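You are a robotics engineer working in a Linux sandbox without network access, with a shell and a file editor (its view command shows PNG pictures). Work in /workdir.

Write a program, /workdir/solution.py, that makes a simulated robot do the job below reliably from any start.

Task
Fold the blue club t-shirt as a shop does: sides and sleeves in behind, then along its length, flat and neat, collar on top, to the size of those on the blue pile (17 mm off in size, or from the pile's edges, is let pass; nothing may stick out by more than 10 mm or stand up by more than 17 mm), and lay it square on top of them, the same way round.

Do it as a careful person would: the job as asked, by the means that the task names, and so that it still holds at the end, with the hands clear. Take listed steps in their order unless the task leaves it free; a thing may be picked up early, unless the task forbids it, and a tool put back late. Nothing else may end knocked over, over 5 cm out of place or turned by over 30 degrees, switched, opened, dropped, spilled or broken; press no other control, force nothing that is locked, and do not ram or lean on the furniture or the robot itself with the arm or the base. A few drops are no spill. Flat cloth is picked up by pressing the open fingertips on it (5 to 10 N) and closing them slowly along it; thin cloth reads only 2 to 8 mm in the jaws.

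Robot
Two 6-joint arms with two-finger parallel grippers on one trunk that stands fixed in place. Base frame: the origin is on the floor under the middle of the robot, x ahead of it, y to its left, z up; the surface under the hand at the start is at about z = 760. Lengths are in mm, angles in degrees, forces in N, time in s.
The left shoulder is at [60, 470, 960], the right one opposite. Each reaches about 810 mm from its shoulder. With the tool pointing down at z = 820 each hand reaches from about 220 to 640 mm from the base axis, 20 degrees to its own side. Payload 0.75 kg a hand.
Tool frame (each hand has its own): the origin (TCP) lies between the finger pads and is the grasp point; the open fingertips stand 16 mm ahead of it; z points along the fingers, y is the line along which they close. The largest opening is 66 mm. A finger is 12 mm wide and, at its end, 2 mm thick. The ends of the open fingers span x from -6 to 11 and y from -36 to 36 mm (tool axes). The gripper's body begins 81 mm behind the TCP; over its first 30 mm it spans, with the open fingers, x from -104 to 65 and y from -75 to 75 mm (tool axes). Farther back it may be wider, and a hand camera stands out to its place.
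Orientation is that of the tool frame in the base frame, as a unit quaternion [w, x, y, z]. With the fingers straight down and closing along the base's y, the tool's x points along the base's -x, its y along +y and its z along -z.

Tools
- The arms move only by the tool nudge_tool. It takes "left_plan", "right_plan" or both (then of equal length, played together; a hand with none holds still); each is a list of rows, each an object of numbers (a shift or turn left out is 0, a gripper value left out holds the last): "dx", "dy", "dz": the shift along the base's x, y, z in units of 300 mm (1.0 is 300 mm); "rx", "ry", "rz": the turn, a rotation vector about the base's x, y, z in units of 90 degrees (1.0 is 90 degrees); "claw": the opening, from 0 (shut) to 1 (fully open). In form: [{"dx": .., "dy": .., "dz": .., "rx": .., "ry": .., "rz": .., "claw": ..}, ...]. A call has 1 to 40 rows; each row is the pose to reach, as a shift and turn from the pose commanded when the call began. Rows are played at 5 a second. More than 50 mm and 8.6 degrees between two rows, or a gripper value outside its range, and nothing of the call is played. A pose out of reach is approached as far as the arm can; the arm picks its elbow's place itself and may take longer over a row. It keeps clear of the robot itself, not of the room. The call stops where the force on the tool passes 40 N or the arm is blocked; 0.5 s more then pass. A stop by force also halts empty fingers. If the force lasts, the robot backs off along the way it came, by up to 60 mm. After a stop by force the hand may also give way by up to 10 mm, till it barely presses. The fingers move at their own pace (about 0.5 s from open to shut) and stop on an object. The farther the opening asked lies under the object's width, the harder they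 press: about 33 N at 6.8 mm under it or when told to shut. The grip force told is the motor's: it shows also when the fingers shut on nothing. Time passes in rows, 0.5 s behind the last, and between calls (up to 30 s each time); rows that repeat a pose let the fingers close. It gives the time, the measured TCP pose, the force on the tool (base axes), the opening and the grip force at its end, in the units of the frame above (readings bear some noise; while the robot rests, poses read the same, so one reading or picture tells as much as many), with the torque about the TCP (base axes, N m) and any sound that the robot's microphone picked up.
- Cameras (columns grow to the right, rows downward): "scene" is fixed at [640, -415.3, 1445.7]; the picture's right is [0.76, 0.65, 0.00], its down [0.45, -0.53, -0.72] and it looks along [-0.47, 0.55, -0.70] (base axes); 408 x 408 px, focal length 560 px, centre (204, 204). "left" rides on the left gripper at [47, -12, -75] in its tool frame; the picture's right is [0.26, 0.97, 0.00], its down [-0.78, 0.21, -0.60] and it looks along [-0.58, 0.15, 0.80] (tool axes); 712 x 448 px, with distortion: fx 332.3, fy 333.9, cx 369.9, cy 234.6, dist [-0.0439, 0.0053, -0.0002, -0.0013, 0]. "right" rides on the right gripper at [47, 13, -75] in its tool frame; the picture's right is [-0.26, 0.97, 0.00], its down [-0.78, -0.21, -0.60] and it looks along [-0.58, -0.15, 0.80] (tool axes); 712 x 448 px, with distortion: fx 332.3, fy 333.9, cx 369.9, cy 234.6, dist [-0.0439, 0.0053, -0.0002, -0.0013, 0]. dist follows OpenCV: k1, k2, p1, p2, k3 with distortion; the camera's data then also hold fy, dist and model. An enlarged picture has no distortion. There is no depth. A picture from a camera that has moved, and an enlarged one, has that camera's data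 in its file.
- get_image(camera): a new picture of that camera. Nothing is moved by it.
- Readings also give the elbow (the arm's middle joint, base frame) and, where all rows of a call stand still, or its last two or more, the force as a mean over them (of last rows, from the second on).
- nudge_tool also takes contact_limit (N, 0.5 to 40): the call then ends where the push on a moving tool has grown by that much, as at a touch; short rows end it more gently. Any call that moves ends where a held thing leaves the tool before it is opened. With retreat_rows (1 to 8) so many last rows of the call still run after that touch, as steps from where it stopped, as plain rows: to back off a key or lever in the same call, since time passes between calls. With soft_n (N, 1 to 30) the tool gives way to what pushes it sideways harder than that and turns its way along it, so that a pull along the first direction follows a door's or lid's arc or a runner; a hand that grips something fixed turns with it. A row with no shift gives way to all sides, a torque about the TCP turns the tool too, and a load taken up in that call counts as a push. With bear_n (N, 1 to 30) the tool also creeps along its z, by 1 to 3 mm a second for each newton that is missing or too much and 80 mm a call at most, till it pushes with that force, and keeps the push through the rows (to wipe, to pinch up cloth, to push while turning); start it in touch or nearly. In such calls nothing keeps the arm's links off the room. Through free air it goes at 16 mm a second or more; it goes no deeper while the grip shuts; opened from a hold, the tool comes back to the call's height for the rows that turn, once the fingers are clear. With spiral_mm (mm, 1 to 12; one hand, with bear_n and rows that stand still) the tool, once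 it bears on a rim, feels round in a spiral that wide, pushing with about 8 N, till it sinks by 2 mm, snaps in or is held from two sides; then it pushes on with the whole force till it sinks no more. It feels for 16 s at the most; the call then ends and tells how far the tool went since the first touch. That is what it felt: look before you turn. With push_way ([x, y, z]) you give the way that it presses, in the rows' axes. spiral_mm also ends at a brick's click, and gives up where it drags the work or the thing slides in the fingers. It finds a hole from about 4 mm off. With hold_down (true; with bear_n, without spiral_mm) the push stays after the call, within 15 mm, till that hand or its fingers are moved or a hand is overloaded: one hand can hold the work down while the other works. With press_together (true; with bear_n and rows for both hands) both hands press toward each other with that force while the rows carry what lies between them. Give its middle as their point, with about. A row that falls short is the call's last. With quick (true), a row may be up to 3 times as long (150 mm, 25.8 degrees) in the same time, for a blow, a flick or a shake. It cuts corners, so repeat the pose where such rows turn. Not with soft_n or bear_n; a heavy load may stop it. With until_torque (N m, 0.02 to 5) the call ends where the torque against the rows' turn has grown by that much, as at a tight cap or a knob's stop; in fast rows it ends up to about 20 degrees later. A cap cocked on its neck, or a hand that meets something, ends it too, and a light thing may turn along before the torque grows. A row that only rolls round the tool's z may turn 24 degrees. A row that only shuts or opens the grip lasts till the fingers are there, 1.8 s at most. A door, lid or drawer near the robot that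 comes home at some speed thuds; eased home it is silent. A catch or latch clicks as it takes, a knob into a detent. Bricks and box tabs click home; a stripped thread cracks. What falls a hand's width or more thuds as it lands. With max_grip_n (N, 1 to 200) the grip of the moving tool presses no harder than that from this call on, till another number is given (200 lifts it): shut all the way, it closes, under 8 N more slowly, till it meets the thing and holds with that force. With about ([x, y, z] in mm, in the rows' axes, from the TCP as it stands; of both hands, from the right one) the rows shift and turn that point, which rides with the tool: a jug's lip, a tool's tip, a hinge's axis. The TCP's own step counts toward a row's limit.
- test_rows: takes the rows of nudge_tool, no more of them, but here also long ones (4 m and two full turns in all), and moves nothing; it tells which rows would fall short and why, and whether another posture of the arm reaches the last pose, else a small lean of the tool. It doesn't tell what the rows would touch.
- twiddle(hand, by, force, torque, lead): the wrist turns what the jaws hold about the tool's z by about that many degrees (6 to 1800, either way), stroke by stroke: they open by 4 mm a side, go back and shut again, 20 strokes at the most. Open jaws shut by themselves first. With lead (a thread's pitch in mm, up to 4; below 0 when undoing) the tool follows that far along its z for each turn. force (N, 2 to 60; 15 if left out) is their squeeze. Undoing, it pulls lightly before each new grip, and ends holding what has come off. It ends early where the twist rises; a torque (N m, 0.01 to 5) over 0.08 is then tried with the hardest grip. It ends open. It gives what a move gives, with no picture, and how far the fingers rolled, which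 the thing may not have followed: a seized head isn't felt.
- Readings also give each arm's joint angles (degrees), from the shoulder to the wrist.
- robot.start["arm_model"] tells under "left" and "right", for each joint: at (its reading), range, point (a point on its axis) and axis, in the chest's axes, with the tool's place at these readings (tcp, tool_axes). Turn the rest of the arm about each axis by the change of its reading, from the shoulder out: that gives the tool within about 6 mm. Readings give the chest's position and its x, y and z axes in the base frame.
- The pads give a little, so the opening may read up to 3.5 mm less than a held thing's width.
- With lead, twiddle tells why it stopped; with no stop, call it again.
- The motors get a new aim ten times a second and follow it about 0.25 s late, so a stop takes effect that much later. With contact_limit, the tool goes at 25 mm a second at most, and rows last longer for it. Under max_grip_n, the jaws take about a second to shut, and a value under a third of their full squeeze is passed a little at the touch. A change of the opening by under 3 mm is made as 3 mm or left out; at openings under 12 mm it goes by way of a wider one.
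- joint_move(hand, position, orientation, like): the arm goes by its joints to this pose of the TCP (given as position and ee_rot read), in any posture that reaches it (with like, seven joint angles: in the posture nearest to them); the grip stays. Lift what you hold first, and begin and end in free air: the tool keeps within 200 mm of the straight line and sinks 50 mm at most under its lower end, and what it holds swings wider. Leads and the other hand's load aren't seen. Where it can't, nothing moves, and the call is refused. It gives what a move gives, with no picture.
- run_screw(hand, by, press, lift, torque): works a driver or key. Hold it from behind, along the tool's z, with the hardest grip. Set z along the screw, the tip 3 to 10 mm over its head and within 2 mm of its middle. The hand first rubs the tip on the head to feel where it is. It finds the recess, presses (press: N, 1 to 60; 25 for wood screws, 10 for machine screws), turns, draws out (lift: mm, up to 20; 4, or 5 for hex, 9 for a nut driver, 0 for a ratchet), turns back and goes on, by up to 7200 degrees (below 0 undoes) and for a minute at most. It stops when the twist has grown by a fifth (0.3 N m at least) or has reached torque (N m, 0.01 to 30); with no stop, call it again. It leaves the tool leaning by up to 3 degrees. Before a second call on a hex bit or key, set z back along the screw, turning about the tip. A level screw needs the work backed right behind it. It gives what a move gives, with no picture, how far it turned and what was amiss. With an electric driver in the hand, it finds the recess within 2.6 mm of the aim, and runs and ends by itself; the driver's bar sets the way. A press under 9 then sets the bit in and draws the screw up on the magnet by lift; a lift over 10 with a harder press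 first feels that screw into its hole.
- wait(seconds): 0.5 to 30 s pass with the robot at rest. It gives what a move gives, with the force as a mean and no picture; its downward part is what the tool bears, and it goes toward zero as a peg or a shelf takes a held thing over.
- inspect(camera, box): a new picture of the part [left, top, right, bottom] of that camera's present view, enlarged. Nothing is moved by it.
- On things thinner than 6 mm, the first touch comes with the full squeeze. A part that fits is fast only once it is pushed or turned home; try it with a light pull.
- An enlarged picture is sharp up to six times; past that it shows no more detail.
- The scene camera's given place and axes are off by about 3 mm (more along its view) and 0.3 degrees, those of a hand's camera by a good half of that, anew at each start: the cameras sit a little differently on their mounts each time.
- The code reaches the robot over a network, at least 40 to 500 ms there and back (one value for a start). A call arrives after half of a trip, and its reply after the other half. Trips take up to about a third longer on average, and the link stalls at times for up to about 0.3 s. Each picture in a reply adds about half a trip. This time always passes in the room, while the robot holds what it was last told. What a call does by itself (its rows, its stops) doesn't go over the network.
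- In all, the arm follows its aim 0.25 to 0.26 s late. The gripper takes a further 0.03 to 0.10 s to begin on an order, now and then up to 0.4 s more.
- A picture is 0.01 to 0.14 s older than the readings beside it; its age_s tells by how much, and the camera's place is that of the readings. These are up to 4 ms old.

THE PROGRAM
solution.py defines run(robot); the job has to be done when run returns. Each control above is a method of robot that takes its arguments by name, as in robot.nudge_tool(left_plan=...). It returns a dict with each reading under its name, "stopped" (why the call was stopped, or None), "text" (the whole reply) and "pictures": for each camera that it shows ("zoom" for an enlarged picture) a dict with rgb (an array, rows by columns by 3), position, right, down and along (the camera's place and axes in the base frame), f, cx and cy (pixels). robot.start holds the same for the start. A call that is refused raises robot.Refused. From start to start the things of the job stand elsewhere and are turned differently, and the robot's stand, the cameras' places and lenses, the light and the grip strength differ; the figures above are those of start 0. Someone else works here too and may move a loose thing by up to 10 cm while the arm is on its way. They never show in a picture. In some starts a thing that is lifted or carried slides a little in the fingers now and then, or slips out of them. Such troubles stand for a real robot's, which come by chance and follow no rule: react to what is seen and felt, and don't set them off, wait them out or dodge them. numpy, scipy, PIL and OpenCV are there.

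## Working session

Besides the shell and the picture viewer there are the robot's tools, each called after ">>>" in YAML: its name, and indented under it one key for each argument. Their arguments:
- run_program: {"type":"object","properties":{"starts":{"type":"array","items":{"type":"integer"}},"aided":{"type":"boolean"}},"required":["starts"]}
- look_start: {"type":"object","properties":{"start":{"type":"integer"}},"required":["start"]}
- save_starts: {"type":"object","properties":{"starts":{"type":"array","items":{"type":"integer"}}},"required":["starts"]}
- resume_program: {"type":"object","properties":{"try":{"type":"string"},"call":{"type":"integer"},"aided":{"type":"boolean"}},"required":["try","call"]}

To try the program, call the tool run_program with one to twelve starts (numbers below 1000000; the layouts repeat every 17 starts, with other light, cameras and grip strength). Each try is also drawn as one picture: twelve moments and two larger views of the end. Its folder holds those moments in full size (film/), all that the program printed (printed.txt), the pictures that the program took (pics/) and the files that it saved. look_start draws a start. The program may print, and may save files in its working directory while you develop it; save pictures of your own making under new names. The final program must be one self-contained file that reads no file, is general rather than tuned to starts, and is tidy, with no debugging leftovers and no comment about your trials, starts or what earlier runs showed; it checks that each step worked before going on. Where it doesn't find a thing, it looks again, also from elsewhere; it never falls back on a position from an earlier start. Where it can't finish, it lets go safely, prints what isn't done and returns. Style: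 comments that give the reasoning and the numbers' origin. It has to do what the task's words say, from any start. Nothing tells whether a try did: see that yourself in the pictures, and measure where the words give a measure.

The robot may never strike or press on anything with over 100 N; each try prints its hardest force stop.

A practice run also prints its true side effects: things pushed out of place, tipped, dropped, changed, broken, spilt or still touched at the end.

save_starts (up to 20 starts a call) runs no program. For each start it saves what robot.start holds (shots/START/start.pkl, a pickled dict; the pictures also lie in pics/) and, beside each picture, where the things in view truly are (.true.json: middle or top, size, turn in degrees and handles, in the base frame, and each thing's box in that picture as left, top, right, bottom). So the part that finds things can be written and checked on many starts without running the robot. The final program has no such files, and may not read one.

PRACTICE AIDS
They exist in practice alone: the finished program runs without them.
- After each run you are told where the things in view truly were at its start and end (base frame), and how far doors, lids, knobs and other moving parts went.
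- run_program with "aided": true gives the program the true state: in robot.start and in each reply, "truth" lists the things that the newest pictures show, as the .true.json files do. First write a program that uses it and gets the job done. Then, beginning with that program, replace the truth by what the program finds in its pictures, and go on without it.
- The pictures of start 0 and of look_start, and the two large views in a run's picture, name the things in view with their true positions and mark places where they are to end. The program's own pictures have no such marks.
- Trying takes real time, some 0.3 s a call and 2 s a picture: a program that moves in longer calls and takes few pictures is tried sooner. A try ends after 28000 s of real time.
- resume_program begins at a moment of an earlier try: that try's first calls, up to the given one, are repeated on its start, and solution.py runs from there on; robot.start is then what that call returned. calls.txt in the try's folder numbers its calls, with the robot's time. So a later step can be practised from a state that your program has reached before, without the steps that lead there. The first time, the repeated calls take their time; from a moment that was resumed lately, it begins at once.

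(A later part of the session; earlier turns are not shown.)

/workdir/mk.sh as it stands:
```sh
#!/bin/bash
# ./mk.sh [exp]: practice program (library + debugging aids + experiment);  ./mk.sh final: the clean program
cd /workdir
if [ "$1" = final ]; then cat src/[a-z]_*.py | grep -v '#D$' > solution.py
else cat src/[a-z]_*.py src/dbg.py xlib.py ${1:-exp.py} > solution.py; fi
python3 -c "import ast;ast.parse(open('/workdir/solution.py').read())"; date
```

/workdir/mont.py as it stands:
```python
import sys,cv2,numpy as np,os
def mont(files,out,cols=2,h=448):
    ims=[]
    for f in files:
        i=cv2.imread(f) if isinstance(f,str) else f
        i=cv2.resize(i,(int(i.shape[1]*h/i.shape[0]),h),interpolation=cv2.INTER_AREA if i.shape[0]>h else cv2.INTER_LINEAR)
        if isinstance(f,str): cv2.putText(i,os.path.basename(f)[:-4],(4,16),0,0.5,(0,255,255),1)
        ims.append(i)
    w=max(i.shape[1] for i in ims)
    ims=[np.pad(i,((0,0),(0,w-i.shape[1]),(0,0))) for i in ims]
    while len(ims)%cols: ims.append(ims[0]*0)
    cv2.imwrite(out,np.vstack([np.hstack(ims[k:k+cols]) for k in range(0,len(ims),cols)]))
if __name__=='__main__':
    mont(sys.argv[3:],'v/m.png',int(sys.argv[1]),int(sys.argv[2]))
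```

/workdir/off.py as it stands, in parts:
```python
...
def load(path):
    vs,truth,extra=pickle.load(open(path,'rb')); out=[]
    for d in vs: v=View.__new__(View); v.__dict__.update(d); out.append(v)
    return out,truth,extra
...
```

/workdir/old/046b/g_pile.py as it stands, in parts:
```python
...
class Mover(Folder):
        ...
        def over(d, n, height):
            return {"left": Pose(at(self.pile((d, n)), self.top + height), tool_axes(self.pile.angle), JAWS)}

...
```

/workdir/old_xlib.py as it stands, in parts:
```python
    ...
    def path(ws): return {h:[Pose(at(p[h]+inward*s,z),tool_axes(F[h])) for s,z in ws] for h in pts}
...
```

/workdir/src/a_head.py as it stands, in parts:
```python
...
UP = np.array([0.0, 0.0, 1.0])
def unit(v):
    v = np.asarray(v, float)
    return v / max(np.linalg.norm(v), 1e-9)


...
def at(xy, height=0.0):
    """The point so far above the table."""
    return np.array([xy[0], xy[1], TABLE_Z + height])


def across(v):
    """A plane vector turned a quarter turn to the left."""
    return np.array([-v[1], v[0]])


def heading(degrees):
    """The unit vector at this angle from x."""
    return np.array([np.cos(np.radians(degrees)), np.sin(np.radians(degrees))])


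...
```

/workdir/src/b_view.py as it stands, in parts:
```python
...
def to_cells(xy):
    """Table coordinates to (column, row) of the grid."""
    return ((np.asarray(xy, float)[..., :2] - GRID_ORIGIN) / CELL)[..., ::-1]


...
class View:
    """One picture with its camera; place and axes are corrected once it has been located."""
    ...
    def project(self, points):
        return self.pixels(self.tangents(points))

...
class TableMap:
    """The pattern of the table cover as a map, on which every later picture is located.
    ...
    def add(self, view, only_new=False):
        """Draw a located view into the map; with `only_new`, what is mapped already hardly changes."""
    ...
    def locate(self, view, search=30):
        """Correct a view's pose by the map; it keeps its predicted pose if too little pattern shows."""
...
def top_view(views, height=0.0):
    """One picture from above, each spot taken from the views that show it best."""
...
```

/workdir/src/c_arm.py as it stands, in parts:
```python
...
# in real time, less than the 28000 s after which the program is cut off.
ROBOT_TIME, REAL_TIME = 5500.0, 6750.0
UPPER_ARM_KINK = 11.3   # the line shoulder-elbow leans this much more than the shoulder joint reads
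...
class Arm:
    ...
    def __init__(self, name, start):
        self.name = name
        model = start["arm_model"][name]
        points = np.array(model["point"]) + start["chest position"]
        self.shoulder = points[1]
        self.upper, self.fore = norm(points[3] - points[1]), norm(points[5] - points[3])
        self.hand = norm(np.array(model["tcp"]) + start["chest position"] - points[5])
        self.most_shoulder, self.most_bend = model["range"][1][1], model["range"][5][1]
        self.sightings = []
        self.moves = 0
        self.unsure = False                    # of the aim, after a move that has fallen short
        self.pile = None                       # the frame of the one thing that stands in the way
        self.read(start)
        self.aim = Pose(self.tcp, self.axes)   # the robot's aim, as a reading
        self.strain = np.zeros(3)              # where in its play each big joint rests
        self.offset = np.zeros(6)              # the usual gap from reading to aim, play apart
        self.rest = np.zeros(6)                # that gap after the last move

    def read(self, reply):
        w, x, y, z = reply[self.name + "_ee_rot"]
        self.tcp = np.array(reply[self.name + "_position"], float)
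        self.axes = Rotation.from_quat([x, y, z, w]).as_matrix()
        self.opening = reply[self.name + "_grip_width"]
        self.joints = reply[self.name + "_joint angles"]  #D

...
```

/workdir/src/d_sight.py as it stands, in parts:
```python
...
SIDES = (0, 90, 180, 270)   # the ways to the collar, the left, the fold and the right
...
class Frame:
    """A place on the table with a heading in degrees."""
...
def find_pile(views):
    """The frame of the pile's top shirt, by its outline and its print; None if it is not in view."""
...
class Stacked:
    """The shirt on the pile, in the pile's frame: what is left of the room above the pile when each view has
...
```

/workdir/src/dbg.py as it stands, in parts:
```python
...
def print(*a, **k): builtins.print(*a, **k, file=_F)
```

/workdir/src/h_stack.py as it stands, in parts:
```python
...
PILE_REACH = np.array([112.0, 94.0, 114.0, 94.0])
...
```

>>> run_program:
  starts: [140,141,142,143,144,145,146,147,148,149]

```text
start 140: the program ran to its end; ended at 702 s after 242 calls; force stops 0; side effects: none; picture: runs/061_start140/film.png
truly, at the start (base frame, mm): blue club t-shirt middle [406.0, 44.0, 782.0], its own corners (two of the hem, then the upper outer ends) [[444.0, 84.0, 763.0], [404.0, 37.0, 762.0], [353.0, 90.0, 761.0], [488.0, -47.0, 762.0]], the middle of its top edge [376.0, -5.0, 762.0], 22% lying open; folded club t-shirt middle [464.0, 293.0, 791.0], turned -117.0 degrees; folded club t-shirt middle [472.0, 297.0, 770.0], turned -120.0 degrees
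truly, at the end (base frame, mm): blue club t-shirt middle [448.0, 305.0, 816.0], its own corners (two of the hem, then the upper outer ends) [[563.0, 294.0, 803.0], [512.0, 227.0, 813.0], [484.0, 307.0, 815.0], [473.0, 254.0, 834.0]], the middle of its top edge [550.0, 268.0, 804.0], 27% lying open
truly, parts that move: pliers handle turns from 0 (shut) to 32 (open) degrees: -0 at the start, -0 to -0 on the way, -0 at the end; clipper lever turns from 0 (shut) to 16 (open) degrees: -0 at the start, -0 to -0 on the way, -0 at the end

start 141: the program ran to its end; ended at 1016 s after 364 calls; force stops 0; side effects: none; picture: runs/061_start141/film.png
truly, at the start (base frame, mm): blue club t-shirt middle [409.0, 146.0, 782.0], its own corners (two of the hem, then the upper outer ends) [[457.0, 174.0, 763.0], [406.0, 140.0, 762.0], [371.0, 204.0, 761.0], [464.0, 36.0, 762.0]], the middle of its top edge [367.0, 107.0, 762.0], 22% lying open; folded club t-shirt middle [492.0, 453.0, 791.0], turned -86.0 degrees; folded club t-shirt middle [504.0, 459.0, 770.0], turned -89.0 degrees
truly, at the end (base frame, mm): blue club t-shirt middle [481.0, 444.0, 814.0], its own corners (two of the hem, then the upper outer ends) [[575.0, 481.0, 809.0], [583.0, 400.0, 805.0], [508.0, 480.0, 809.0], [541.0, 474.0, 821.0]], the middle of its top edge [592.0, 470.0, 803.0], 28% lying open
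truly, parts that move: clipper lever turns from 0 (shut) to 16 (open) degrees: -0 at the start, -0 to -0 on the way, -0 at the end; pliers handle turns from 0 (shut) to 32 (open) degrees: -0 at the start, -0 to -0 on the way, -0 at the end
fold near: the shirt has not come to lie flat

start 142: the program ran to its end; ended at 616 s after 240 calls; force stops 0; side effects: none; picture: runs/061_start142/film.png
truly, at the start (base frame, mm): blue club t-shirt middle [382.0, -31.0, 782.0], its own corners (two of the hem, then the upper outer ends) [[434.0, -14.0, 763.0], [377.0, -36.0, 762.0], [358.0, 35.0, 761.0], [410.0, -150.0, 762.0]], the middle of its top edge [332.0, -59.0, 762.0], 22% lying open; folded club t-shirt middle [427.0, 360.0, 791.0], turned -92.0 degrees; folded club t-shirt middle [437.0, 360.0, 770.0], turned -95.0 degrees
truly, at the end (base frame, mm): blue club t-shirt middle [406.0, 375.0, 816.0], its own corners (two of the hem, then the upper outer ends) [[502.0, 401.0, 809.0], [499.0, 370.0, 812.0], [455.0, 411.0, 812.0], [463.0, 362.0, 830.0]], the middle of its top edge [514.0, 366.0, 803.0], 26% lying open; folded club t-shirt middle [421.0, 366.0, 791.0], turned -89.0 degrees
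truly, parts that move: pliers handle turns from 0 (shut) to 32 (open) degrees: -0 at the start, -0 to -0 on the way, -0 at the end

start 143: the program ran to its end; ended at 526 s after 196 calls; force stops 0; side effects: none; picture: runs/061_start143/film.png
truly, at the start (base frame, mm): blue club t-shirt middle [445.0, -115.0, 782.0], its own corners (two of the hem, then the upper outer ends) [[493.0, -87.0, 763.0], [442.0, -121.0, 762.0], [407.0, -57.0, 761.0], [501.0, -225.0, 762.0]], the middle of its top edge [403.0, -154.0, 762.0], 22% lying open; folded club t-shirt middle [476.0, 192.0, 791.0], turned -103.0 degrees; folded club t-shirt middle [485.0, 191.0, 770.0], turned -106.0 degrees
truly, at the end (base frame, mm): blue club t-shirt middle [468.0, 196.0, 816.0], its own corners (two of the hem, then the upper outer ends) [[572.0, 227.0, 815.0], [550.0, 86.0, 813.0], [493.0, 229.0, 817.0], [519.0, 190.0, 827.0]], the middle of its top edge [581.0, 176.0, 804.0], 28% lying open

start 144: the program ran to its end; ended at 564 s after 208 calls; force stops 0; side effects: none; picture: runs/061_start144/film.png
truly, at the start (base frame, mm): blue club t-shirt middle [418.0, -125.0, 782.0], its own corners (two of the hem, then the upper outer ends) [[468.0, -101.0, 763.0], [414.0, -130.0, 762.0], [385.0, -63.0, 761.0], [464.0, -239.0, 762.0]], the middle of its top edge [373.0, -160.0, 762.0], 22% lying open; folded club t-shirt middle [517.0, 263.0, 791.0], turned -73.0 degrees; folded club t-shirt middle [527.0, 274.0, 770.0], turned -76.0 degrees
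truly, at the end (base frame, mm): blue club t-shirt middle [495.0, 256.0, 816.0], its own corners (two of the hem, then the upper outer ends) [[593.0, 322.0, 803.0], [594.0, 219.0, 803.0], [519.0, 284.0, 810.0], [547.0, 297.0, 825.0]], the middle of its top edge [597.0, 304.0, 806.0], 28% lying open
truly, parts that move: clipper lever turns from 0 (shut) to 16 (open) degrees: -0 at the start, -0 to -0 on the way, -0 at the end; pliers handle turns from 0 (shut) to 32 (open) degrees: -0 at the start, -0 to -0 on the way, -0 at the end

start 145: the program ran to its end; ended at 750 s after 308 calls; force stops 0; side effects: none; picture: runs/061_start145/film.png
truly, at the start (base frame, mm): blue club t-shirt middle [440.0, -72.0, 782.0], its own corners (two of the hem, then the upper outer ends) [[494.0, -60.0, 763.0], [435.0, -76.0, 762.0], [422.0, -4.0, 761.0], [459.0, -193.0, 762.0]], the middle of its top edge [388.0, -96.0, 762.0], 22% lying open; folded club t-shirt middle [474.0, 309.0, 791.0], turned -114.0 degrees; folded club t-shirt middle [483.0, 314.0, 770.0], turned -116.0 degrees
truly, at the end (base frame, mm): blue club t-shirt middle [458.0, 322.0, 817.0], its own corners (two of the hem, then the upper outer ends) [[562.0, 299.0, 803.0], [530.0, 256.0, 810.0], [499.0, 340.0, 811.0], [523.0, 313.0, 826.0]], the middle of its top edge [570.0, 289.0, 811.0], 27% lying open
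truly, parts that move: pliers handle turns from 0 (shut) to 32 (open) degrees: -0 at the start, -0 to -0 on the way, -0 at the end; clipper lever turns from 0 (shut) to 16 (open) degrees: -0 at the start, -0 to -0 on the way, -0 at the end
open up: the cloth has slipped from the right hand
fold near: the fingers got no hold of the cloth

start 146: the program ran to its end; ended at 612 s after 235 calls; force stops 0; side effects: none; picture: runs/061_start146/film.png
truly, at the start (base frame, mm): blue club t-shirt middle [447.0, 16.0, 782.0], its own corners (two of the hem, then the upper outer ends) [[502.0, 19.0, 763.0], [441.0, 12.0, 762.0], [440.0, 86.0, 761.0], [446.0, -107.0, 761.0]], the middle of its top edge [392.0, 1.0, 762.0], 22% lying open; folded club t-shirt middle [503.0, 250.0, 791.0], turned -95.0 degrees; folded club t-shirt middle [513.0, 248.0, 770.0], turned -98.0 degrees
truly, at the end (base frame, mm): blue club t-shirt middle [488.0, 259.0, 815.0], its own corners (two of the hem, then the upper outer ends) [[608.0, 293.0, 803.0], [574.0, 193.0, 813.0], [507.0, 284.0, 807.0], [538.0, 257.0, 820.0]], the middle of its top edge [602.0, 265.0, 806.0], 28% lying open
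truly, parts that move: pliers handle turns from 0 (shut) to 32 (open) degrees: -0 at the start, -0 to -0 on the way, -0 at the end

start 147: the program ran to its end; ended at 797 s after 307 calls; force stops 0; side effects: none; picture: runs/061_start147/film.png
truly, at the start (base frame, mm): blue club t-shirt middle [362.0, -17.0, 782.0], its own corners (two of the hem, then the upper outer ends) [[413.0, 4.0, 763.0], [357.0, -22.0, 762.0], [332.0, 47.0, 761.0], [400.0, -134.0, 762.0]], the middle of its top edge [314.0, -50.0, 762.0], 22% lying open; folded club t-shirt middle [484.0, 356.0, 791.0], turned -76.0 degrees; folded club t-shirt middle [494.0, 369.0, 770.0], turned -78.0 degrees
truly, at the end (base frame, mm): blue club t-shirt middle [457.0, 348.0, 817.0], its own corners (two of the hem, then the upper outer ends) [[560.0, 381.0, 803.0], [538.0, 340.0, 813.0], [462.0, 398.0, 813.0], [511.0, 383.0, 830.0]], the middle of its top edge [573.0, 393.0, 806.0], 27% lying open
truly, parts that move: clipper lever turns from 0 (shut) to 16 (open) degrees: -0 at the start, -0 to -0 on the way, -0 at the end; pliers handle turns from 0 (shut) to 32 (open) degrees: -0 at the start, -0 to -0 on the way, -0 at the end

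start 148: the program ran to its end; ended at 545 s after 206 calls; force stops 0; side effects: none; picture: runs/061_start148/film.png
truly, at the start (base frame, mm): blue club t-shirt middle [456.0, -50.0, 782.0], its own corners (two of the hem, then the upper outer ends) [[507.0, -28.0, 763.0], [451.0, -55.0, 762.0], [425.0, 13.0, 761.0], [495.0, -166.0, 762.0]], the middle of its top edge [409.0, -83.0, 762.0], 22% lying open; folded club t-shirt middle [488.0, 257.0, 791.0], turned -72.0 degrees; folded club t-shirt middle [497.0, 267.0, 770.0], turned -74.0 degrees
truly, at the end (base frame, mm): blue club t-shirt middle [474.0, 263.0, 820.0], its own corners (two of the hem, then the upper outer ends) [[564.0, 315.0, 807.0], [558.0, 267.0, 816.0], [482.0, 303.0, 810.0], [516.0, 309.0, 835.0]], the middle of its top edge [569.0, 325.0, 807.0], 23% lying open
truly, parts that move: clipper lever turns from 0 (shut) to 16 (open) degrees: -0 at the start, -0 to -0 on the way, -0 at the end
square up: the shirt stands up by 33 mm
Not done: the shirt does not lie folded on the pile as asked (the shirt stands up by 33 mm).

start 149: the program ran to its end; ended at 636 s after 253 calls; force stops 0; side effects: none; picture: runs/061_start149/film.png
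truly, at the start (base frame, mm): blue club t-shirt middle [498.0, 87.0, 782.0], its own corners (two of the hem, then the upper outer ends) [[543.0, 119.0, 763.0], [495.0, 80.0, 762.0], [455.0, 141.0, 761.0], [563.0, -18.0, 762.0]], the middle of its top edge [460.0, 44.0, 762.0], 22% lying open; folded club t-shirt middle [594.0, 359.0, 791.0], turned -64.0 degrees
truly, at the end (base frame, mm): blue club t-shirt middle [582.0, 339.0, 817.0], its own corners (two of the hem, then the upper outer ends) [[680.0, 405.0, 806.0], [671.0, 329.0, 808.0], [596.0, 347.0, 810.0], [629.0, 414.0, 830.0]], the middle of its top edge [686.0, 359.0, 810.0], 25% lying open
truly, parts that move: clipper lever turns from 0 (shut) to 16 (open) degrees: -0 at the start, -0 to -0 on the way, -0 at the end
square up: the shirt's print does not lie square as the pile's does
Not done: the shirt does not lie folded on the pile as asked (the shirt's print does not lie square as the pile's does).
```

```bash
cd /workdir; for d in runs/061_start*; do echo "== ${d#runs/}"; cut -c1-170 $d/printed.txt | tail -n 8; done; ls runs/061_start140 runs/061_start140/film; ls runs/061_start140/pics | tail -n 6
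```

```text
== 061_start140
== 061_start141
fold near: the shirt has not come to lie flat
== 061_start142
== 061_start143
== 061_start144
== 061_start145
open up: the cloth has slipped from the right hand
fold near: the fingers got no hold of the cloth
== 061_start146
== 061_start147
== 061_start148
square up: the shirt stands up by 33 mm
Not done: the shirt does not lie folded on the pile as asked (the shirt stands up by 33 mm).
== 061_start149
square up: the shirt's print does not lie square as the pile's does
Not done: the shirt does not lie folded on the pile as asked (the shirt's print does not lie square as the pile's does).
runs/061_start140:
calls.txt
film
film.png
pics
printed.txt
solution.py

runs/061_start140/film:
00_0s.png
01_35s.png
02_56s.png
03_92s.png
04_117s.png
05_177s.png
06_218s.png
07_296s.png
08_396s.png
09_496s.png
10_589s.png
11_702s.png
275_left.json
275_left.png
279_left.json
279_left.png
281_left.json
281_left.png
```

```bash
cd /workdir; sed -i 's/5500.0, 6750.0/5500.0, 26000.0/' src/c_arm.py; ./mk.sh final; diff solution.py old/061/solution.py; ls runs/061_start140/pics | wc -l; ls runs/061_start140/pics | tail -n 30 | paste -sd' '; tail -n 45 runs/061_start140/calls.txt | cut -c1-90; cat runs/061_start140/film/281_left.json | head -c 700; python3 -c "
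from PIL import Image; print(Image.open('runs/061_start140/film.png').size)"
```

```text
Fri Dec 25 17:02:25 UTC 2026
343c343
< ROBOT_TIME, REAL_TIME = 5500.0, 26000.0
---
> ROBOT_TIME, REAL_TIME = 5500.0, 6750.0
164
242_left.json 242_left.png 243_right.json 243_right.png 246_left.json 246_left.png 247_right.json 247_right.png 257_left.json 257_left.png 260_left.json 260_left.png 262_left.json 262_left.png 263_right.json 263_right.png 265_right.json 265_right.png 268_left.json 268_left.png 270_left.json 270_left.png 273_left.json 273_left.png 275_left.json 275_left.png 279_left.json 279_left.png 281_left.json 281_left.png
198 596.6 s get_image
199 598.5 s nudge_tool
200 601.9 s nudge_tool
201 602.1 s get_image
202 606.1 s nudge_tool
203 606.3 s get_image
204 610.9 s nudge_tool
205 611.1 s get_image
206 612.2 s get_image
207 621.2 s nudge_tool
208 621.4 s get_image
209 622.8 s get_image
210 625.6 s nudge_tool
211 627.0 s nudge_tool
212 628.1 s nudge_tool
213 629.8 s nudge_tool
214 638.0 s nudge_tool
215 643.5 s nudge_tool
216 645.4 s nudge_tool
217 648.4 s nudge_tool
218 652.6 s nudge_tool
219 652.8 s get_image
220 657.8 s nudge_tool
221 658.1 s get_image
222 661.9 s nudge_tool
223 662.1 s get_image
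224 662.9 s get_image
225 665.2 s nudge_tool
226 665.4 s get_image
227 670.1 s nudge_tool
228 674.9 s nudge_tool
229 675.1 s get_image
230 677.2 s nudge_tool
231 677.4 s get_image
232 679.2 s nudge_tool
233 683.2 s nudge_tool
234 683.4 s get_image
235 687.2 s nudge_tool
236 687.4 s get_image
237 689.4 s nudge_tool
238 693.9 s nudge_tool
239 694.1 s get_image
240 697.7 s nudge_tool
241 697.9 s get_image
242 701.9 s nudge_tool
(1280, 1000)cat: runs/061_start140/film/281_left.json: No such file or directory
```

View /workdir/runs/061_start140/film.png

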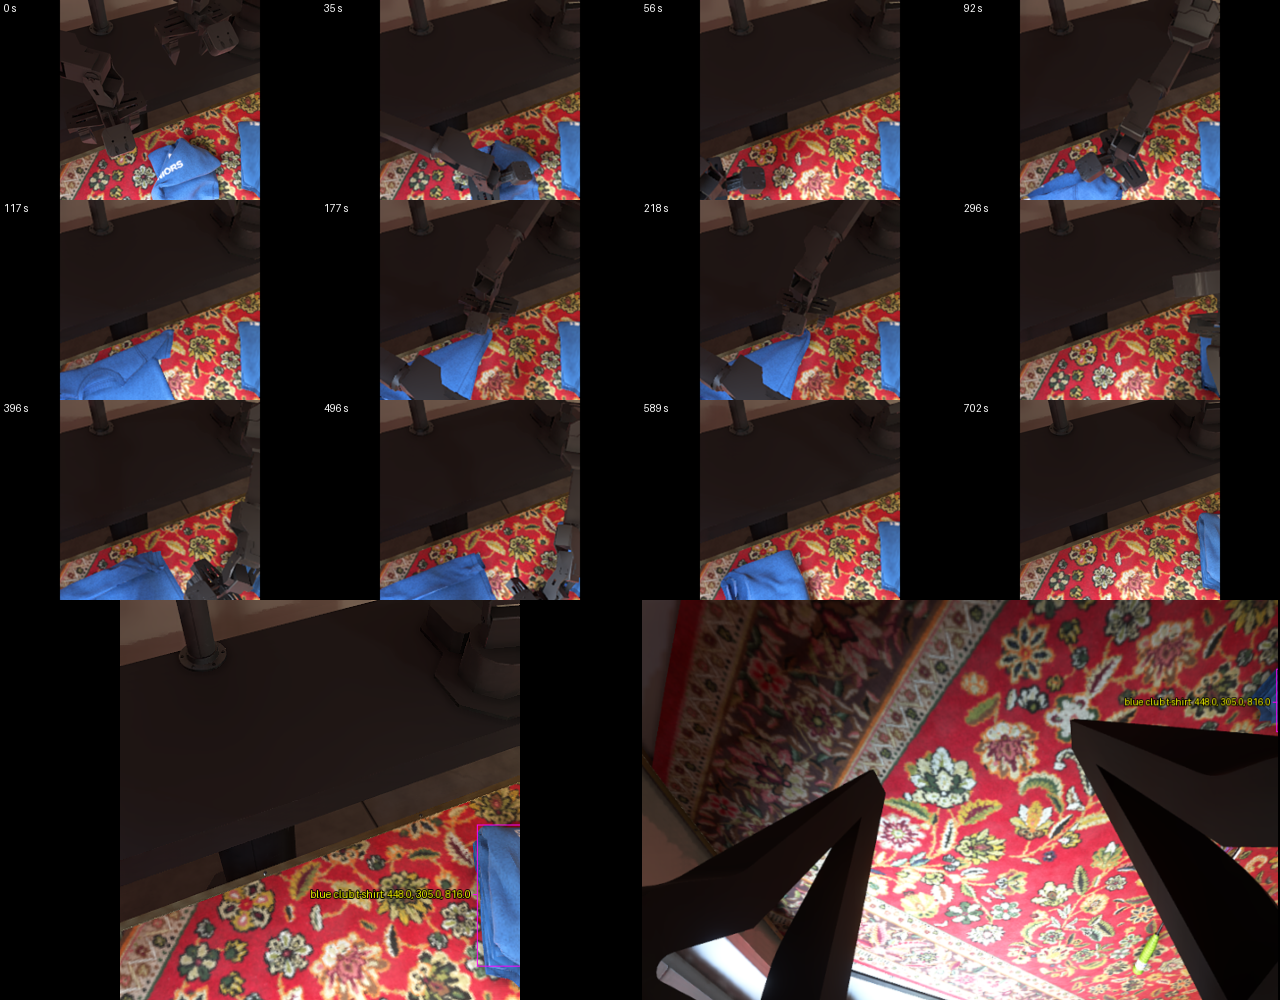

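```bash
cd /workdir; cat > t80.py <<'E'
exec(open('off.py').read())
import builtins,json
from multiprocessing import Pool
print=lambda *a,**k:None
def view(f):
    j=json.load(open(f[:-4]+'.json')); j['rgb']=cv2.imread(f)[...,::-1].copy(); cam=f[:-4].split('_')[-1]
    return View(j,cam,None if cam=='scene' else 66)
def carry(v,u):
    turn=u.axes@u.told_axes.T; v.axes=turn@v.told_axes; v.place=v.told_place+(u.place-u.told_place)
def go(d):
    try:
        F=sorted(glob.glob(d+'/pics/*.png'),key=lambda f:int(os.path.basename(f).split('_')[0]))
        cams=''.join(os.path.basename(f).split('_')[1][0] for f in F); z=[json.load(open(f[:-4]+'.json'))['position'][2] for f in F]
        M=TableMap([view(f) for f in F[:7]])
        ex=[i for i in range(7,len(F)) if cams[i:i+5]=='lllrr' and z[i+4]<930]
        e=ex[-1]; p=cams.rfind('lllr',0,ex[0])
        def loc(fs):
            V=[view(f) for f in fs]
            for k,v in enumerate(V):
                if k==4: carry(v,V[3])
                if M.locate(v,40): M.add(v,True)
            return V
        P=find_pile(loc(F[p:p+2])); V=loc(F[e:e+5]); S=Stacked(V,P); over=S.reach-PILE_REACH
        r='exams %d over %s size %s tags %s h %d askew %s located %s'%(len(ex),over,over[:2]+over[2:],S.tags,S.height,S.askew and round(S.askew,1),[int(v.located) for v in V])
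        im,_=top_view(V[:2],62); im=np.ascontiguousarray(im[...,::-1])
        T=np.float32([to_cells(P((150,150))),to_cells(P((150,-150))),to_cells(P((-150,150)))])
        im=cv2.warpAffine(im,cv2.getAffineTransform(T,np.float32([(0,0),(450,0),(0,450)])),(450,450),flags=cv2.INTER_CUBIC)
        cv2.rectangle(im,(int(1.5*(150-94.5)),int(1.5*(150-114.5))),(int(1.5*(150+94.5)),int(1.5*(150+114.5))),(0,255,255),1)
        cv2.putText(im,f"{d[-3:]} h={S.height:.0f}",(4,442),0,0.7,(0,255,255),2)
        c=at(P.origin,55); R=[]
        for v in (V[2],V[4]):
            a=unit(c-v.place); rr=unit(np.cross(a,UP)); dn=np.cross(a,rr); X,Y=np.meshgrid(np.linspace(-170,170,450),np.linspace(-85,85,225))
            R.append(cv2.remap(v.rgb,np.float32(v.project(c+X[...,None]*rr+Y[...,None]*dn)),None,cv2.INTER_CUBIC)[...,::-1])
        pickle.dump(([v.__dict__ for v in V],None,dict(pile=(P.origin,P.angle),F=F,e=e,p=p)),open('v/final%s.views'%d[-3:],'wb'))
        return d[-3:],r,np.hstack([im,np.vstack(R)])
    except Exception as x:
        return d[-3:],repr(x),np.zeros((450,900,3),np.uint8)
R=Pool(2).map(go,sorted(glob.glob('runs/061_start*')),1)
for r in R: builtins.print(*r[:2])
cv2.imwrite('v/m.png',np.vstack([np.hstack([r[2] for r in R[i:i+2]]) for i in range(0,10,2)]))
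E
time timeout 240 python3 t80.py
```

```text
140 exams 1 over [-2.  2. -2.  2.] size [-4.  4.] tags [4. 0. 0. 2.] h 40 askew -2.5 located [1, 1, 1, 1, 1]
141 TypeError("'NoneType' object is not callable")
142 exams 1 over [-8. -4.  2. -0.] size [-6. -4.] tags [0. 0. 2. 0.] h 36 askew -1.4 located [1, 1, 1, 1, 1]
143 exams 1 over [-2.  6. -8.  4.] size [-10.  10.] tags [0. 0. 0. 2.] h 40 askew -2.7 located [1, 1, 1, 1, 1]
144 exams 1 over [-6.  6. 14.  4.] size [ 8. 10.] tags [2. 0. 0. 2.] h 38 askew -5.7 located [1, 1, 1, 1, 1]
145 TypeError("'NoneType' object is not callable")
146 exams 1 over [-4.  4. 14.  8.] size [10. 12.] tags [2. 4. 2. 2.] h 34 askew -6.6 located [1, 1, 1, 1, 1]
147 exams 1 over [-6. -4. 14. 16.] size [ 8. 12.] tags [2. 2. 0. 0.] h 40 askew 0.5 located [1, 1, 1, 1, 1]
148 exams 1 over [-6.  0. -8. -6.] size [-14.  -6.] tags [0. 0. 0. 2.] h 54 askew 11.7 located [1, 1, 1, 1, 1]
149 exams 1 over [ 0. -2. 10. 12.] size [10. 10.] tags [0. 0. 0. 2.] h 40 askew -13.1 located [1, 1, 1, 1, 1]
real	1m44.922s
user	3m16.840s
sys	0m7.522s
```

View /workdir/v/m.png

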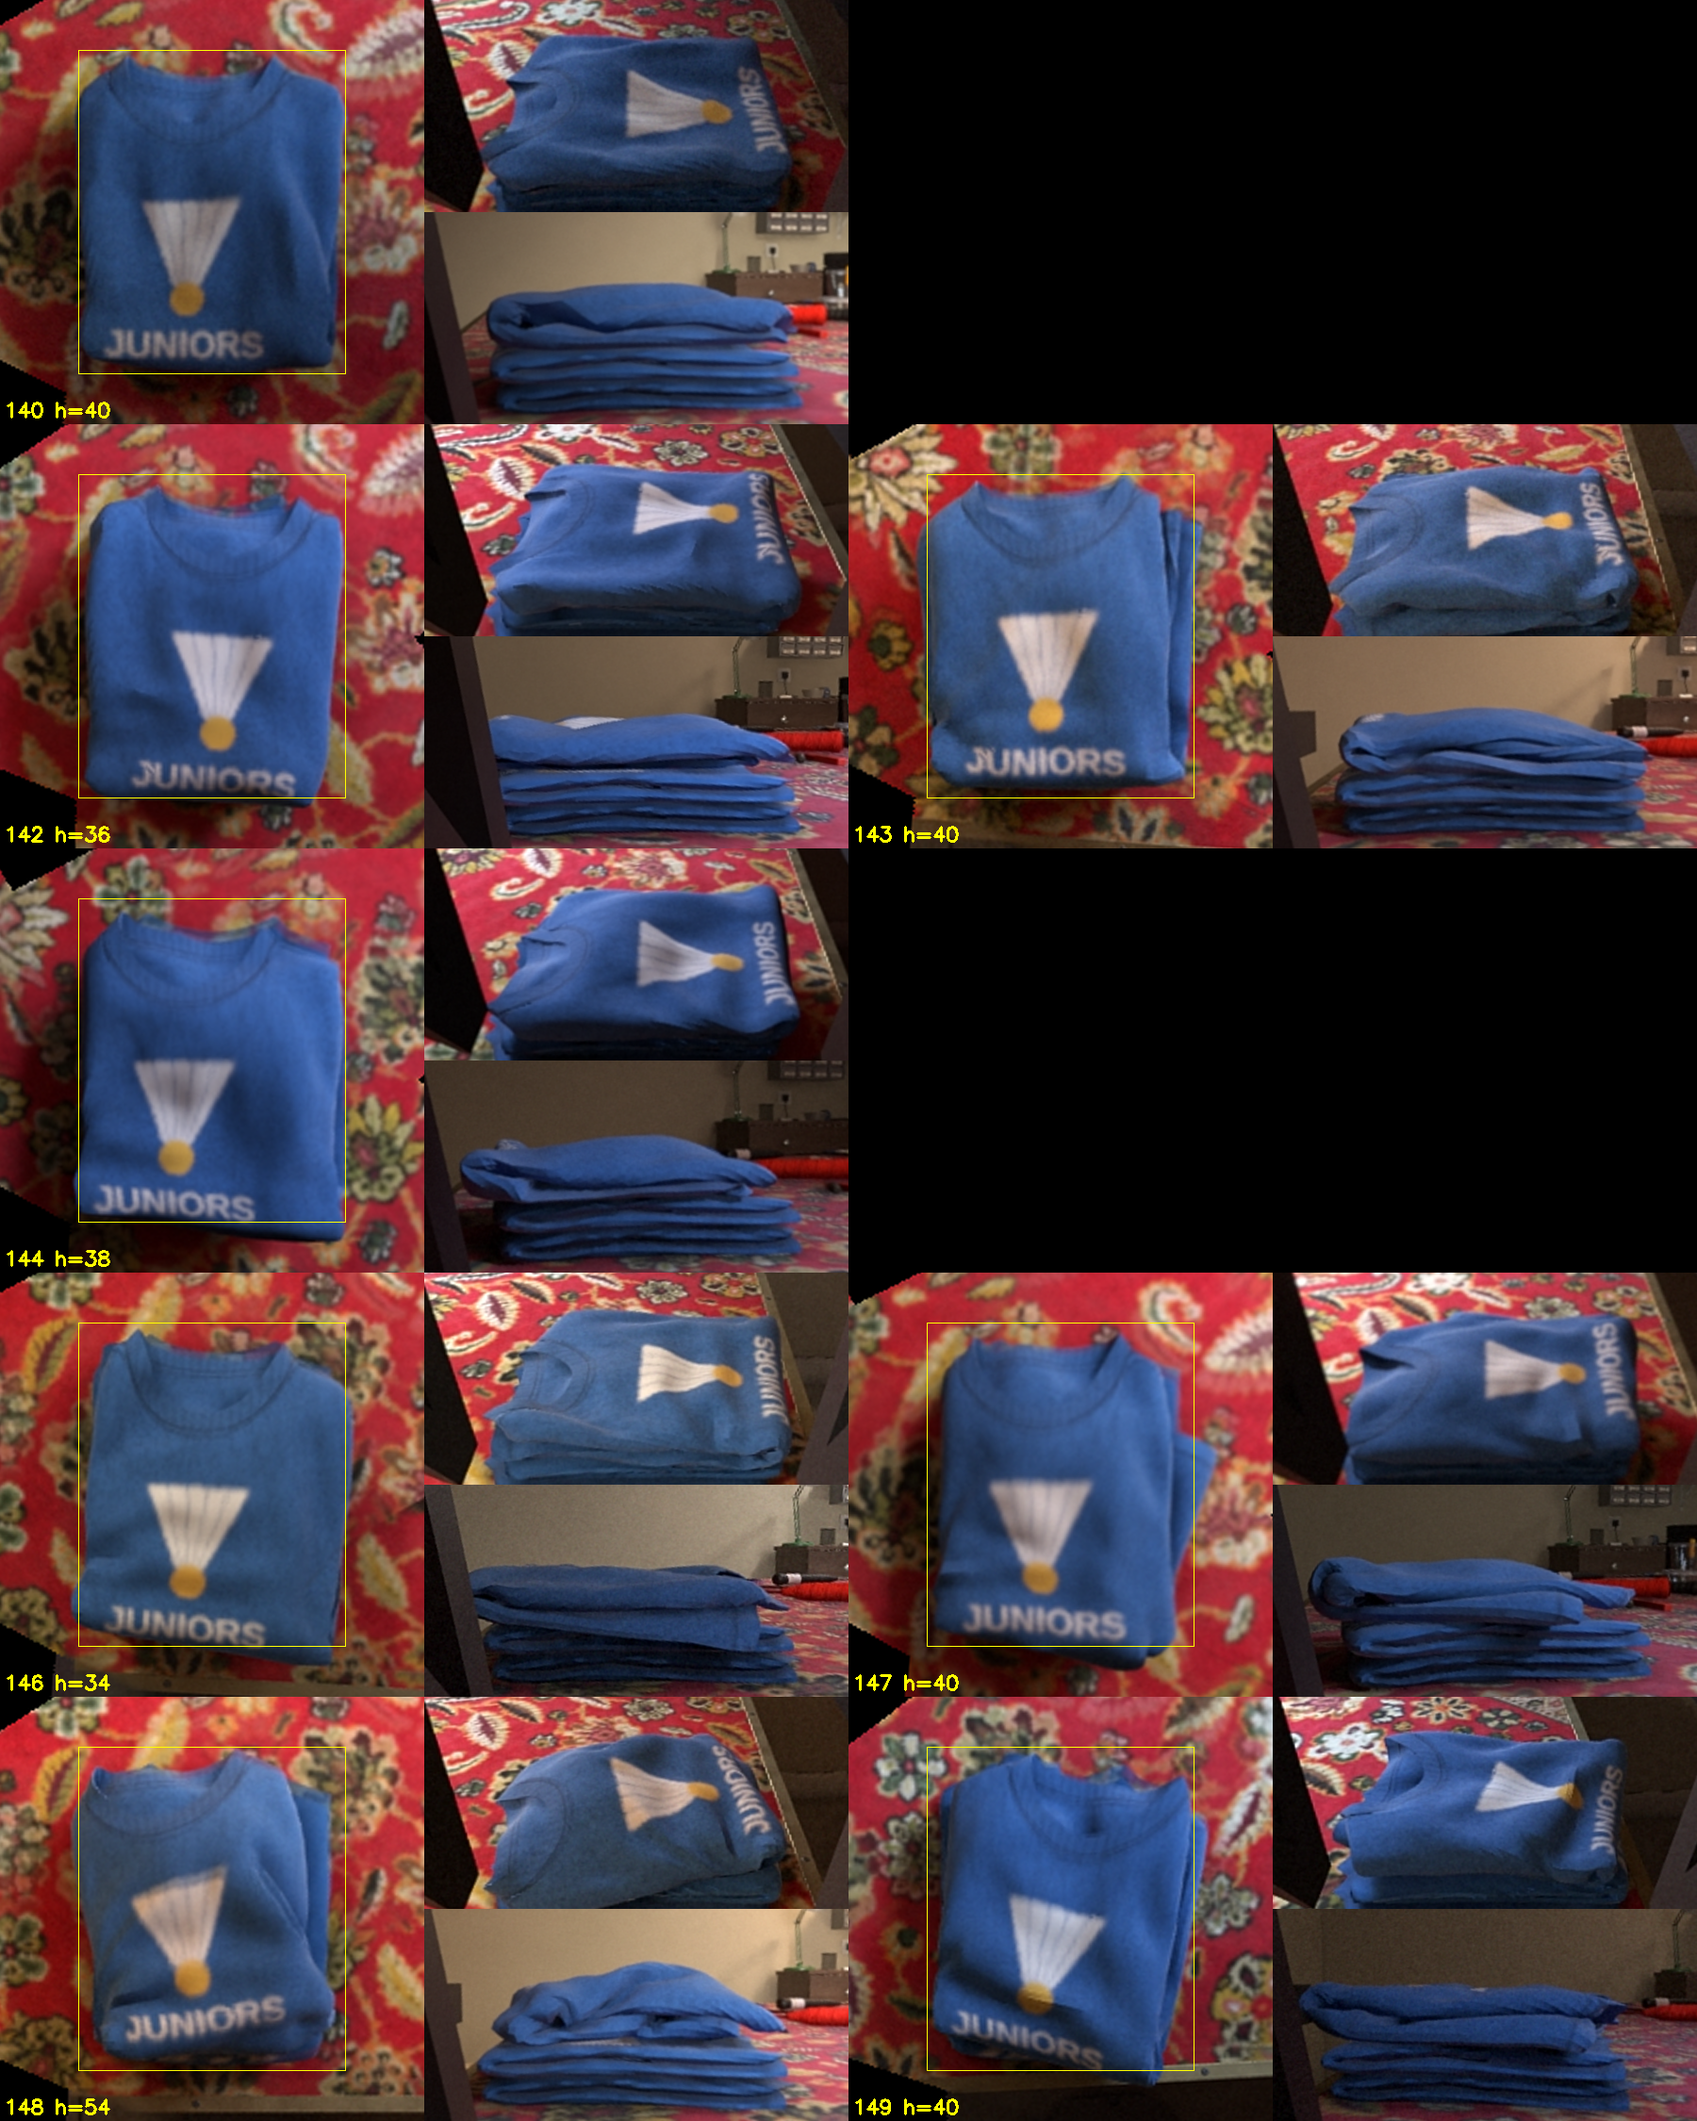

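```bash
cd /workdir; cat > t81.py <<'E'
exec(open('off.py').read())
import builtins
from multiprocessing import Pool
print=lambda *a,**k:None
def go(f):
    V,T,e=load(f)
    try: S=Stacked(V,Frame(*e['pile']))
    except Trouble: return None
    return f,S.points,S.reach,S.tags,S.height,S.askew
J=sorted(glob.glob('v/final*.views'))+sorted(glob.glob('runs/060_start*/*_exam.views'))+sorted(glob.glob('runs/059_start*/*_exam.views'))
R=[r for r in Pool(2).map(go,J,1) if r]; pickle.dump(R,open('v/exams.pkl','wb'))
E
time timeout 100 python3 t81.py
cat > t82.py <<'E'
exec(open('off.py').read())
for f,P,reach,tags,h,askew in pickle.load(open('v/exams.pkl','rb')):
    out=[]
    for way in SIDES[1:]:
        o,t=P@heading(way),np.round(P@across(heading(way))); ts=np.unique(t); prof=np.array([o[t==x].max() for x in ts])
        out.append((prof.max()-np.median(prof),prof.max()-np.percentile(prof,65)))
    over=reach-PILE_REACH
    ok=h<=38 and np.abs(over).max()<=12 and np.abs(over[:2]+over[2:]).max()<=14 and abs(askew or 99)<=8
    print(f[-24:-6].replace('_exam',''),over,'h',int(h),'ask',round(askew or 99),'tags',tags,'med',np.array(out)[:,0],'p65',np.array(out)[:,1],'OK' if ok else '')
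E
python3 t82.py | sed 's/\. / /g; s/\.\]/]/g; s/  */ /g'
```

```text
v/final140 [-2 2 -2 2] h 40 ask -3 tags [4 0 0 2] med [2 2 6] p65 [2 2 6] 
v/final142 [-8 -4 2 -0] h 36 ask -1 tags [0 0 2 0] med [ 4 14 8] p65 [ 2 12 6] OK
v/final143 [-2 6 -8 4] h 40 ask -3 tags [0 0 0 2] med [ 6 21 6] p65 [4 5.3 3.6] 
v/final144 [-6 6 14 4] h 38 ask -6 tags [2 0 0 2] med [8 8 2] p65 [8 6 2] 
v/final146 [-4 4 14 8] h 34 ask -7 tags [2 4 2 2] med [12 30 10] p65 [10 26 6] 
v/final147 [-6 -4 14 16] h 40 ask 1 tags [2 2 0 0] med [ 8 14 26] p65 [ 6 10 21.9] 
v/final148 [-6 0 -8 -6] h 54 ask 12 tags [0 0 0 2] med [12 9 4] p65 [6 5.7 4 ] 
v/final149 [ 0 -2 10 12] h 40 ask -13 tags [0 0 0 2] med [ 8 35 16] p65 [ 6 28 12] 
start119/0339 [-6 -2 12 14] h 36 ask -3 tags [0 0 0 0] med [ 4 10 6] p65 [4 6 2] 
start119/0374 [-6 -2 10 14] h 36 ask -3 tags [0 0 0 0] med [ 4 26 6] p65 [ 4 18 2] 
start119/0407 [-10 0 8 0] h 36 ask 0 tags [0 0 0 0] med [ 2 16 2] p65 [0.4 8 2 ] OK
start119/0878 [-6 -2 6 12] h 38 ask 0 tags [0 0 0 2] med [4 8 8] p65 [2 4 8] OK
start120/0575 [ 4 -4 -4 16] h 36 ask 1 tags [0 0 0 2] med [ 4 2 14] p65 [ 4 2 10] 
start120/0613 [ 4 -4 -4 16] h 38 ask 1 tags [0 0 0 6] med [ 6 4 16] p65 [ 4 2 14] 
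start120/0650 [ 4 -4 -6 16] h 38 ask 1 tags [0 0 0 6] med [ 6 2 16] p65 [ 4 0 14] 
start121/0540 [-4 -2 -2 2] h 36 ask -1 tags [2 2 0 2] med [4 0 4] p65 [2 0 4] OK
start123/0650 [12 2 -6 -6] h 36 ask -2 tags [2 0 0 0] med [6 4 0] p65 [4 2 0] OK
start125/0399 [ 6 4 2 -2] h 36 ask 2 tags [2 2 0 2] med [15 10 6] p65 [8 4 6] OK
start125/0933 [ 4 -2 2 6] h 38 ask -3 tags [4 0 2 2] med [ 4 26 16] p65 [ 2 24 14] OK
start126/0841 [ 0 4 -2 14] h 34 ask -1 tags [2 0 2 0] med [28 4 10] p65 [10 4 8] 
start129/0404 [-8 -6 6 6] h 42 ask 3 tags [4 4 0 0] med [6 8 6] p65 [6 4 4] 
start129/0914 [ 0 -2 0 8] h 46 ask 4 tags [2 2 4 0] med [ 8 12 8] p65 [7.1 8 4 ] 
start130/0436 [-2 -6 -2 10] h 40 ask 0 tags [4 2 0 0] med [4 0 6] p65 [3.7 0 4 ] 
start132/0595 [ 0 -4 6 10] h 48 ask -3 tags [4 0 2 2] med [4 8 8] p65 [2 6 8] 
start133/0612 [10 8 -4 8] h 34 ask 2 tags [0 0 0 2] med [ 2 8 10] p65 [2 2 5.2] 
start134/0867 [16 -4 8 20] h 54 ask -3 tags [0 0 0 2] med [ 4 8 14] p65 [3.5 4 8 ] 
start135/0747 [0 2 2 8] h 44 ask 11 tags [0 0 0 0] med [ 6 4 14] p65 [ 6 2 10] 
start102/0409 [-6 2 4 6] h 34 ask 1 tags [0 2 2 0] med [8 4 2] p65 [8 4 2] OK
start103/0490 [-4 0 -4 2] h 42 ask 3 tags [2 0 0 0] med [ 9 6 10] p65 [6 4 8] 
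start105/0451 [-4 -4 -4 10] h 36 ask -4 tags [2 0 4 2] med [ 2 18 4] p65 [ 2 12 4] OK
start105/0848 [-6 0 -2 14] h 38 ask 0 tags [2 0 0 0] med [ 8 18 12] p65 [ 6 12 10] 
start105/0882 [-6 0 -2 14] h 38 ask 1 tags [4 0 0 0] med [ 8 16 14] p65 [ 6 10 12.3] 
start105/0918 [-6 0 -2 14] h 38 ask 1 tags [4 0 2 0] med [ 8 17 14] p65 [ 6 12 14] 
start106/0482 [ 4 -4 -2 -4] h 42 ask -2 tags [4 0 0 0] med [4 4 4] p65 [4 2 2] 
start111/0613 [-2 -6 6 16] h 40 ask -4 tags [4 2 0 4] med [ 4 6 18] p65 [ 4 2 14] 
start114/0364 [-4 2 0 0] h 32 ask 6 tags [0 0 2 0] med [10 26 2] p65 [ 6 10 0] OK
start115/0472 [ 0 -8 12 10] h 46 ask 4 tags [2 2 2 0] med [ 2 12 6] p65 [2 8 2] 
start116/0708 [ 0 -4 4 14] h 36 ask 1 tags [2 0 0 2] med [ 6 2 16] p65 [ 4 2 14] 
start116/0742 [-2 -4 4 14] h 40 ask 3 tags [0 0 0 6] med [ 4 2 18] p65 [ 4 2 16] 
real	0m13.716s
user	0m23.749s
sys	0m2.438s
```

```bash
cd /workdir; python3 - <<'E'
s=open('t80.py').read()
s=s.replace("P=find_pile(loc(F[p:p+2]));","W=loc(F[p:p+2]); builtins.print(d,cams[p-6:e+5],[v.located for v in W],[os.path.basename(f) for f in F[p:p+2]],np.round(z[p-2:p+4]),flush=True); P=find_pile(W); cv2.imwrite('v/p%s.png'%d[-3:],np.hstack([v.rgb[...,::-1] for v in W]));")
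s=s.replace("sorted(glob.glob('runs/061_start*'))","['runs/061_start141','runs/061_start145']").replace("range(0,10,2)","range(0,2,2)")
open('t83.py','w').write(s)
E
timeout 100 python3 t83.py; python3 mont.py 1 300 v/p141.png v/p145.png
```

```text
runs/061_start141  [] [] []
runs/061_start145  [] [] []
141 ValueError('need at least one array to concatenate')
145 ValueError('need at least one array to concatenate')
[ WARN:0@0.009] global loadsave.cpp:275 findDecoder imread_('v/p141.png'): can't open/read file: check file path/integrity
Traceback (most recent call last):
  File "/workdir/mont.py", line 14, in <module>
    mont(sys.argv[3:],'v/m.png',int(sys.argv[1]),int(sys.argv[2]))
    ~~~~^^^^^^^^^^^^^^^^^^^^^^^^^^^^^^^^^^^^^^^^^^^^^^^^^^^^^^^^^^
  File "/workdir/mont.py", line 6, in mont
    i=cv2.resize(i,(int(i.shape[1]*h/i.shape[0]),h),interpolation=cv2.INTER_AREA if i.shape[0]>h else cv2.INTER_LINEAR)
                        ^^^^^^^
AttributeError: 'NoneType' object has no attribute 'shape'
```

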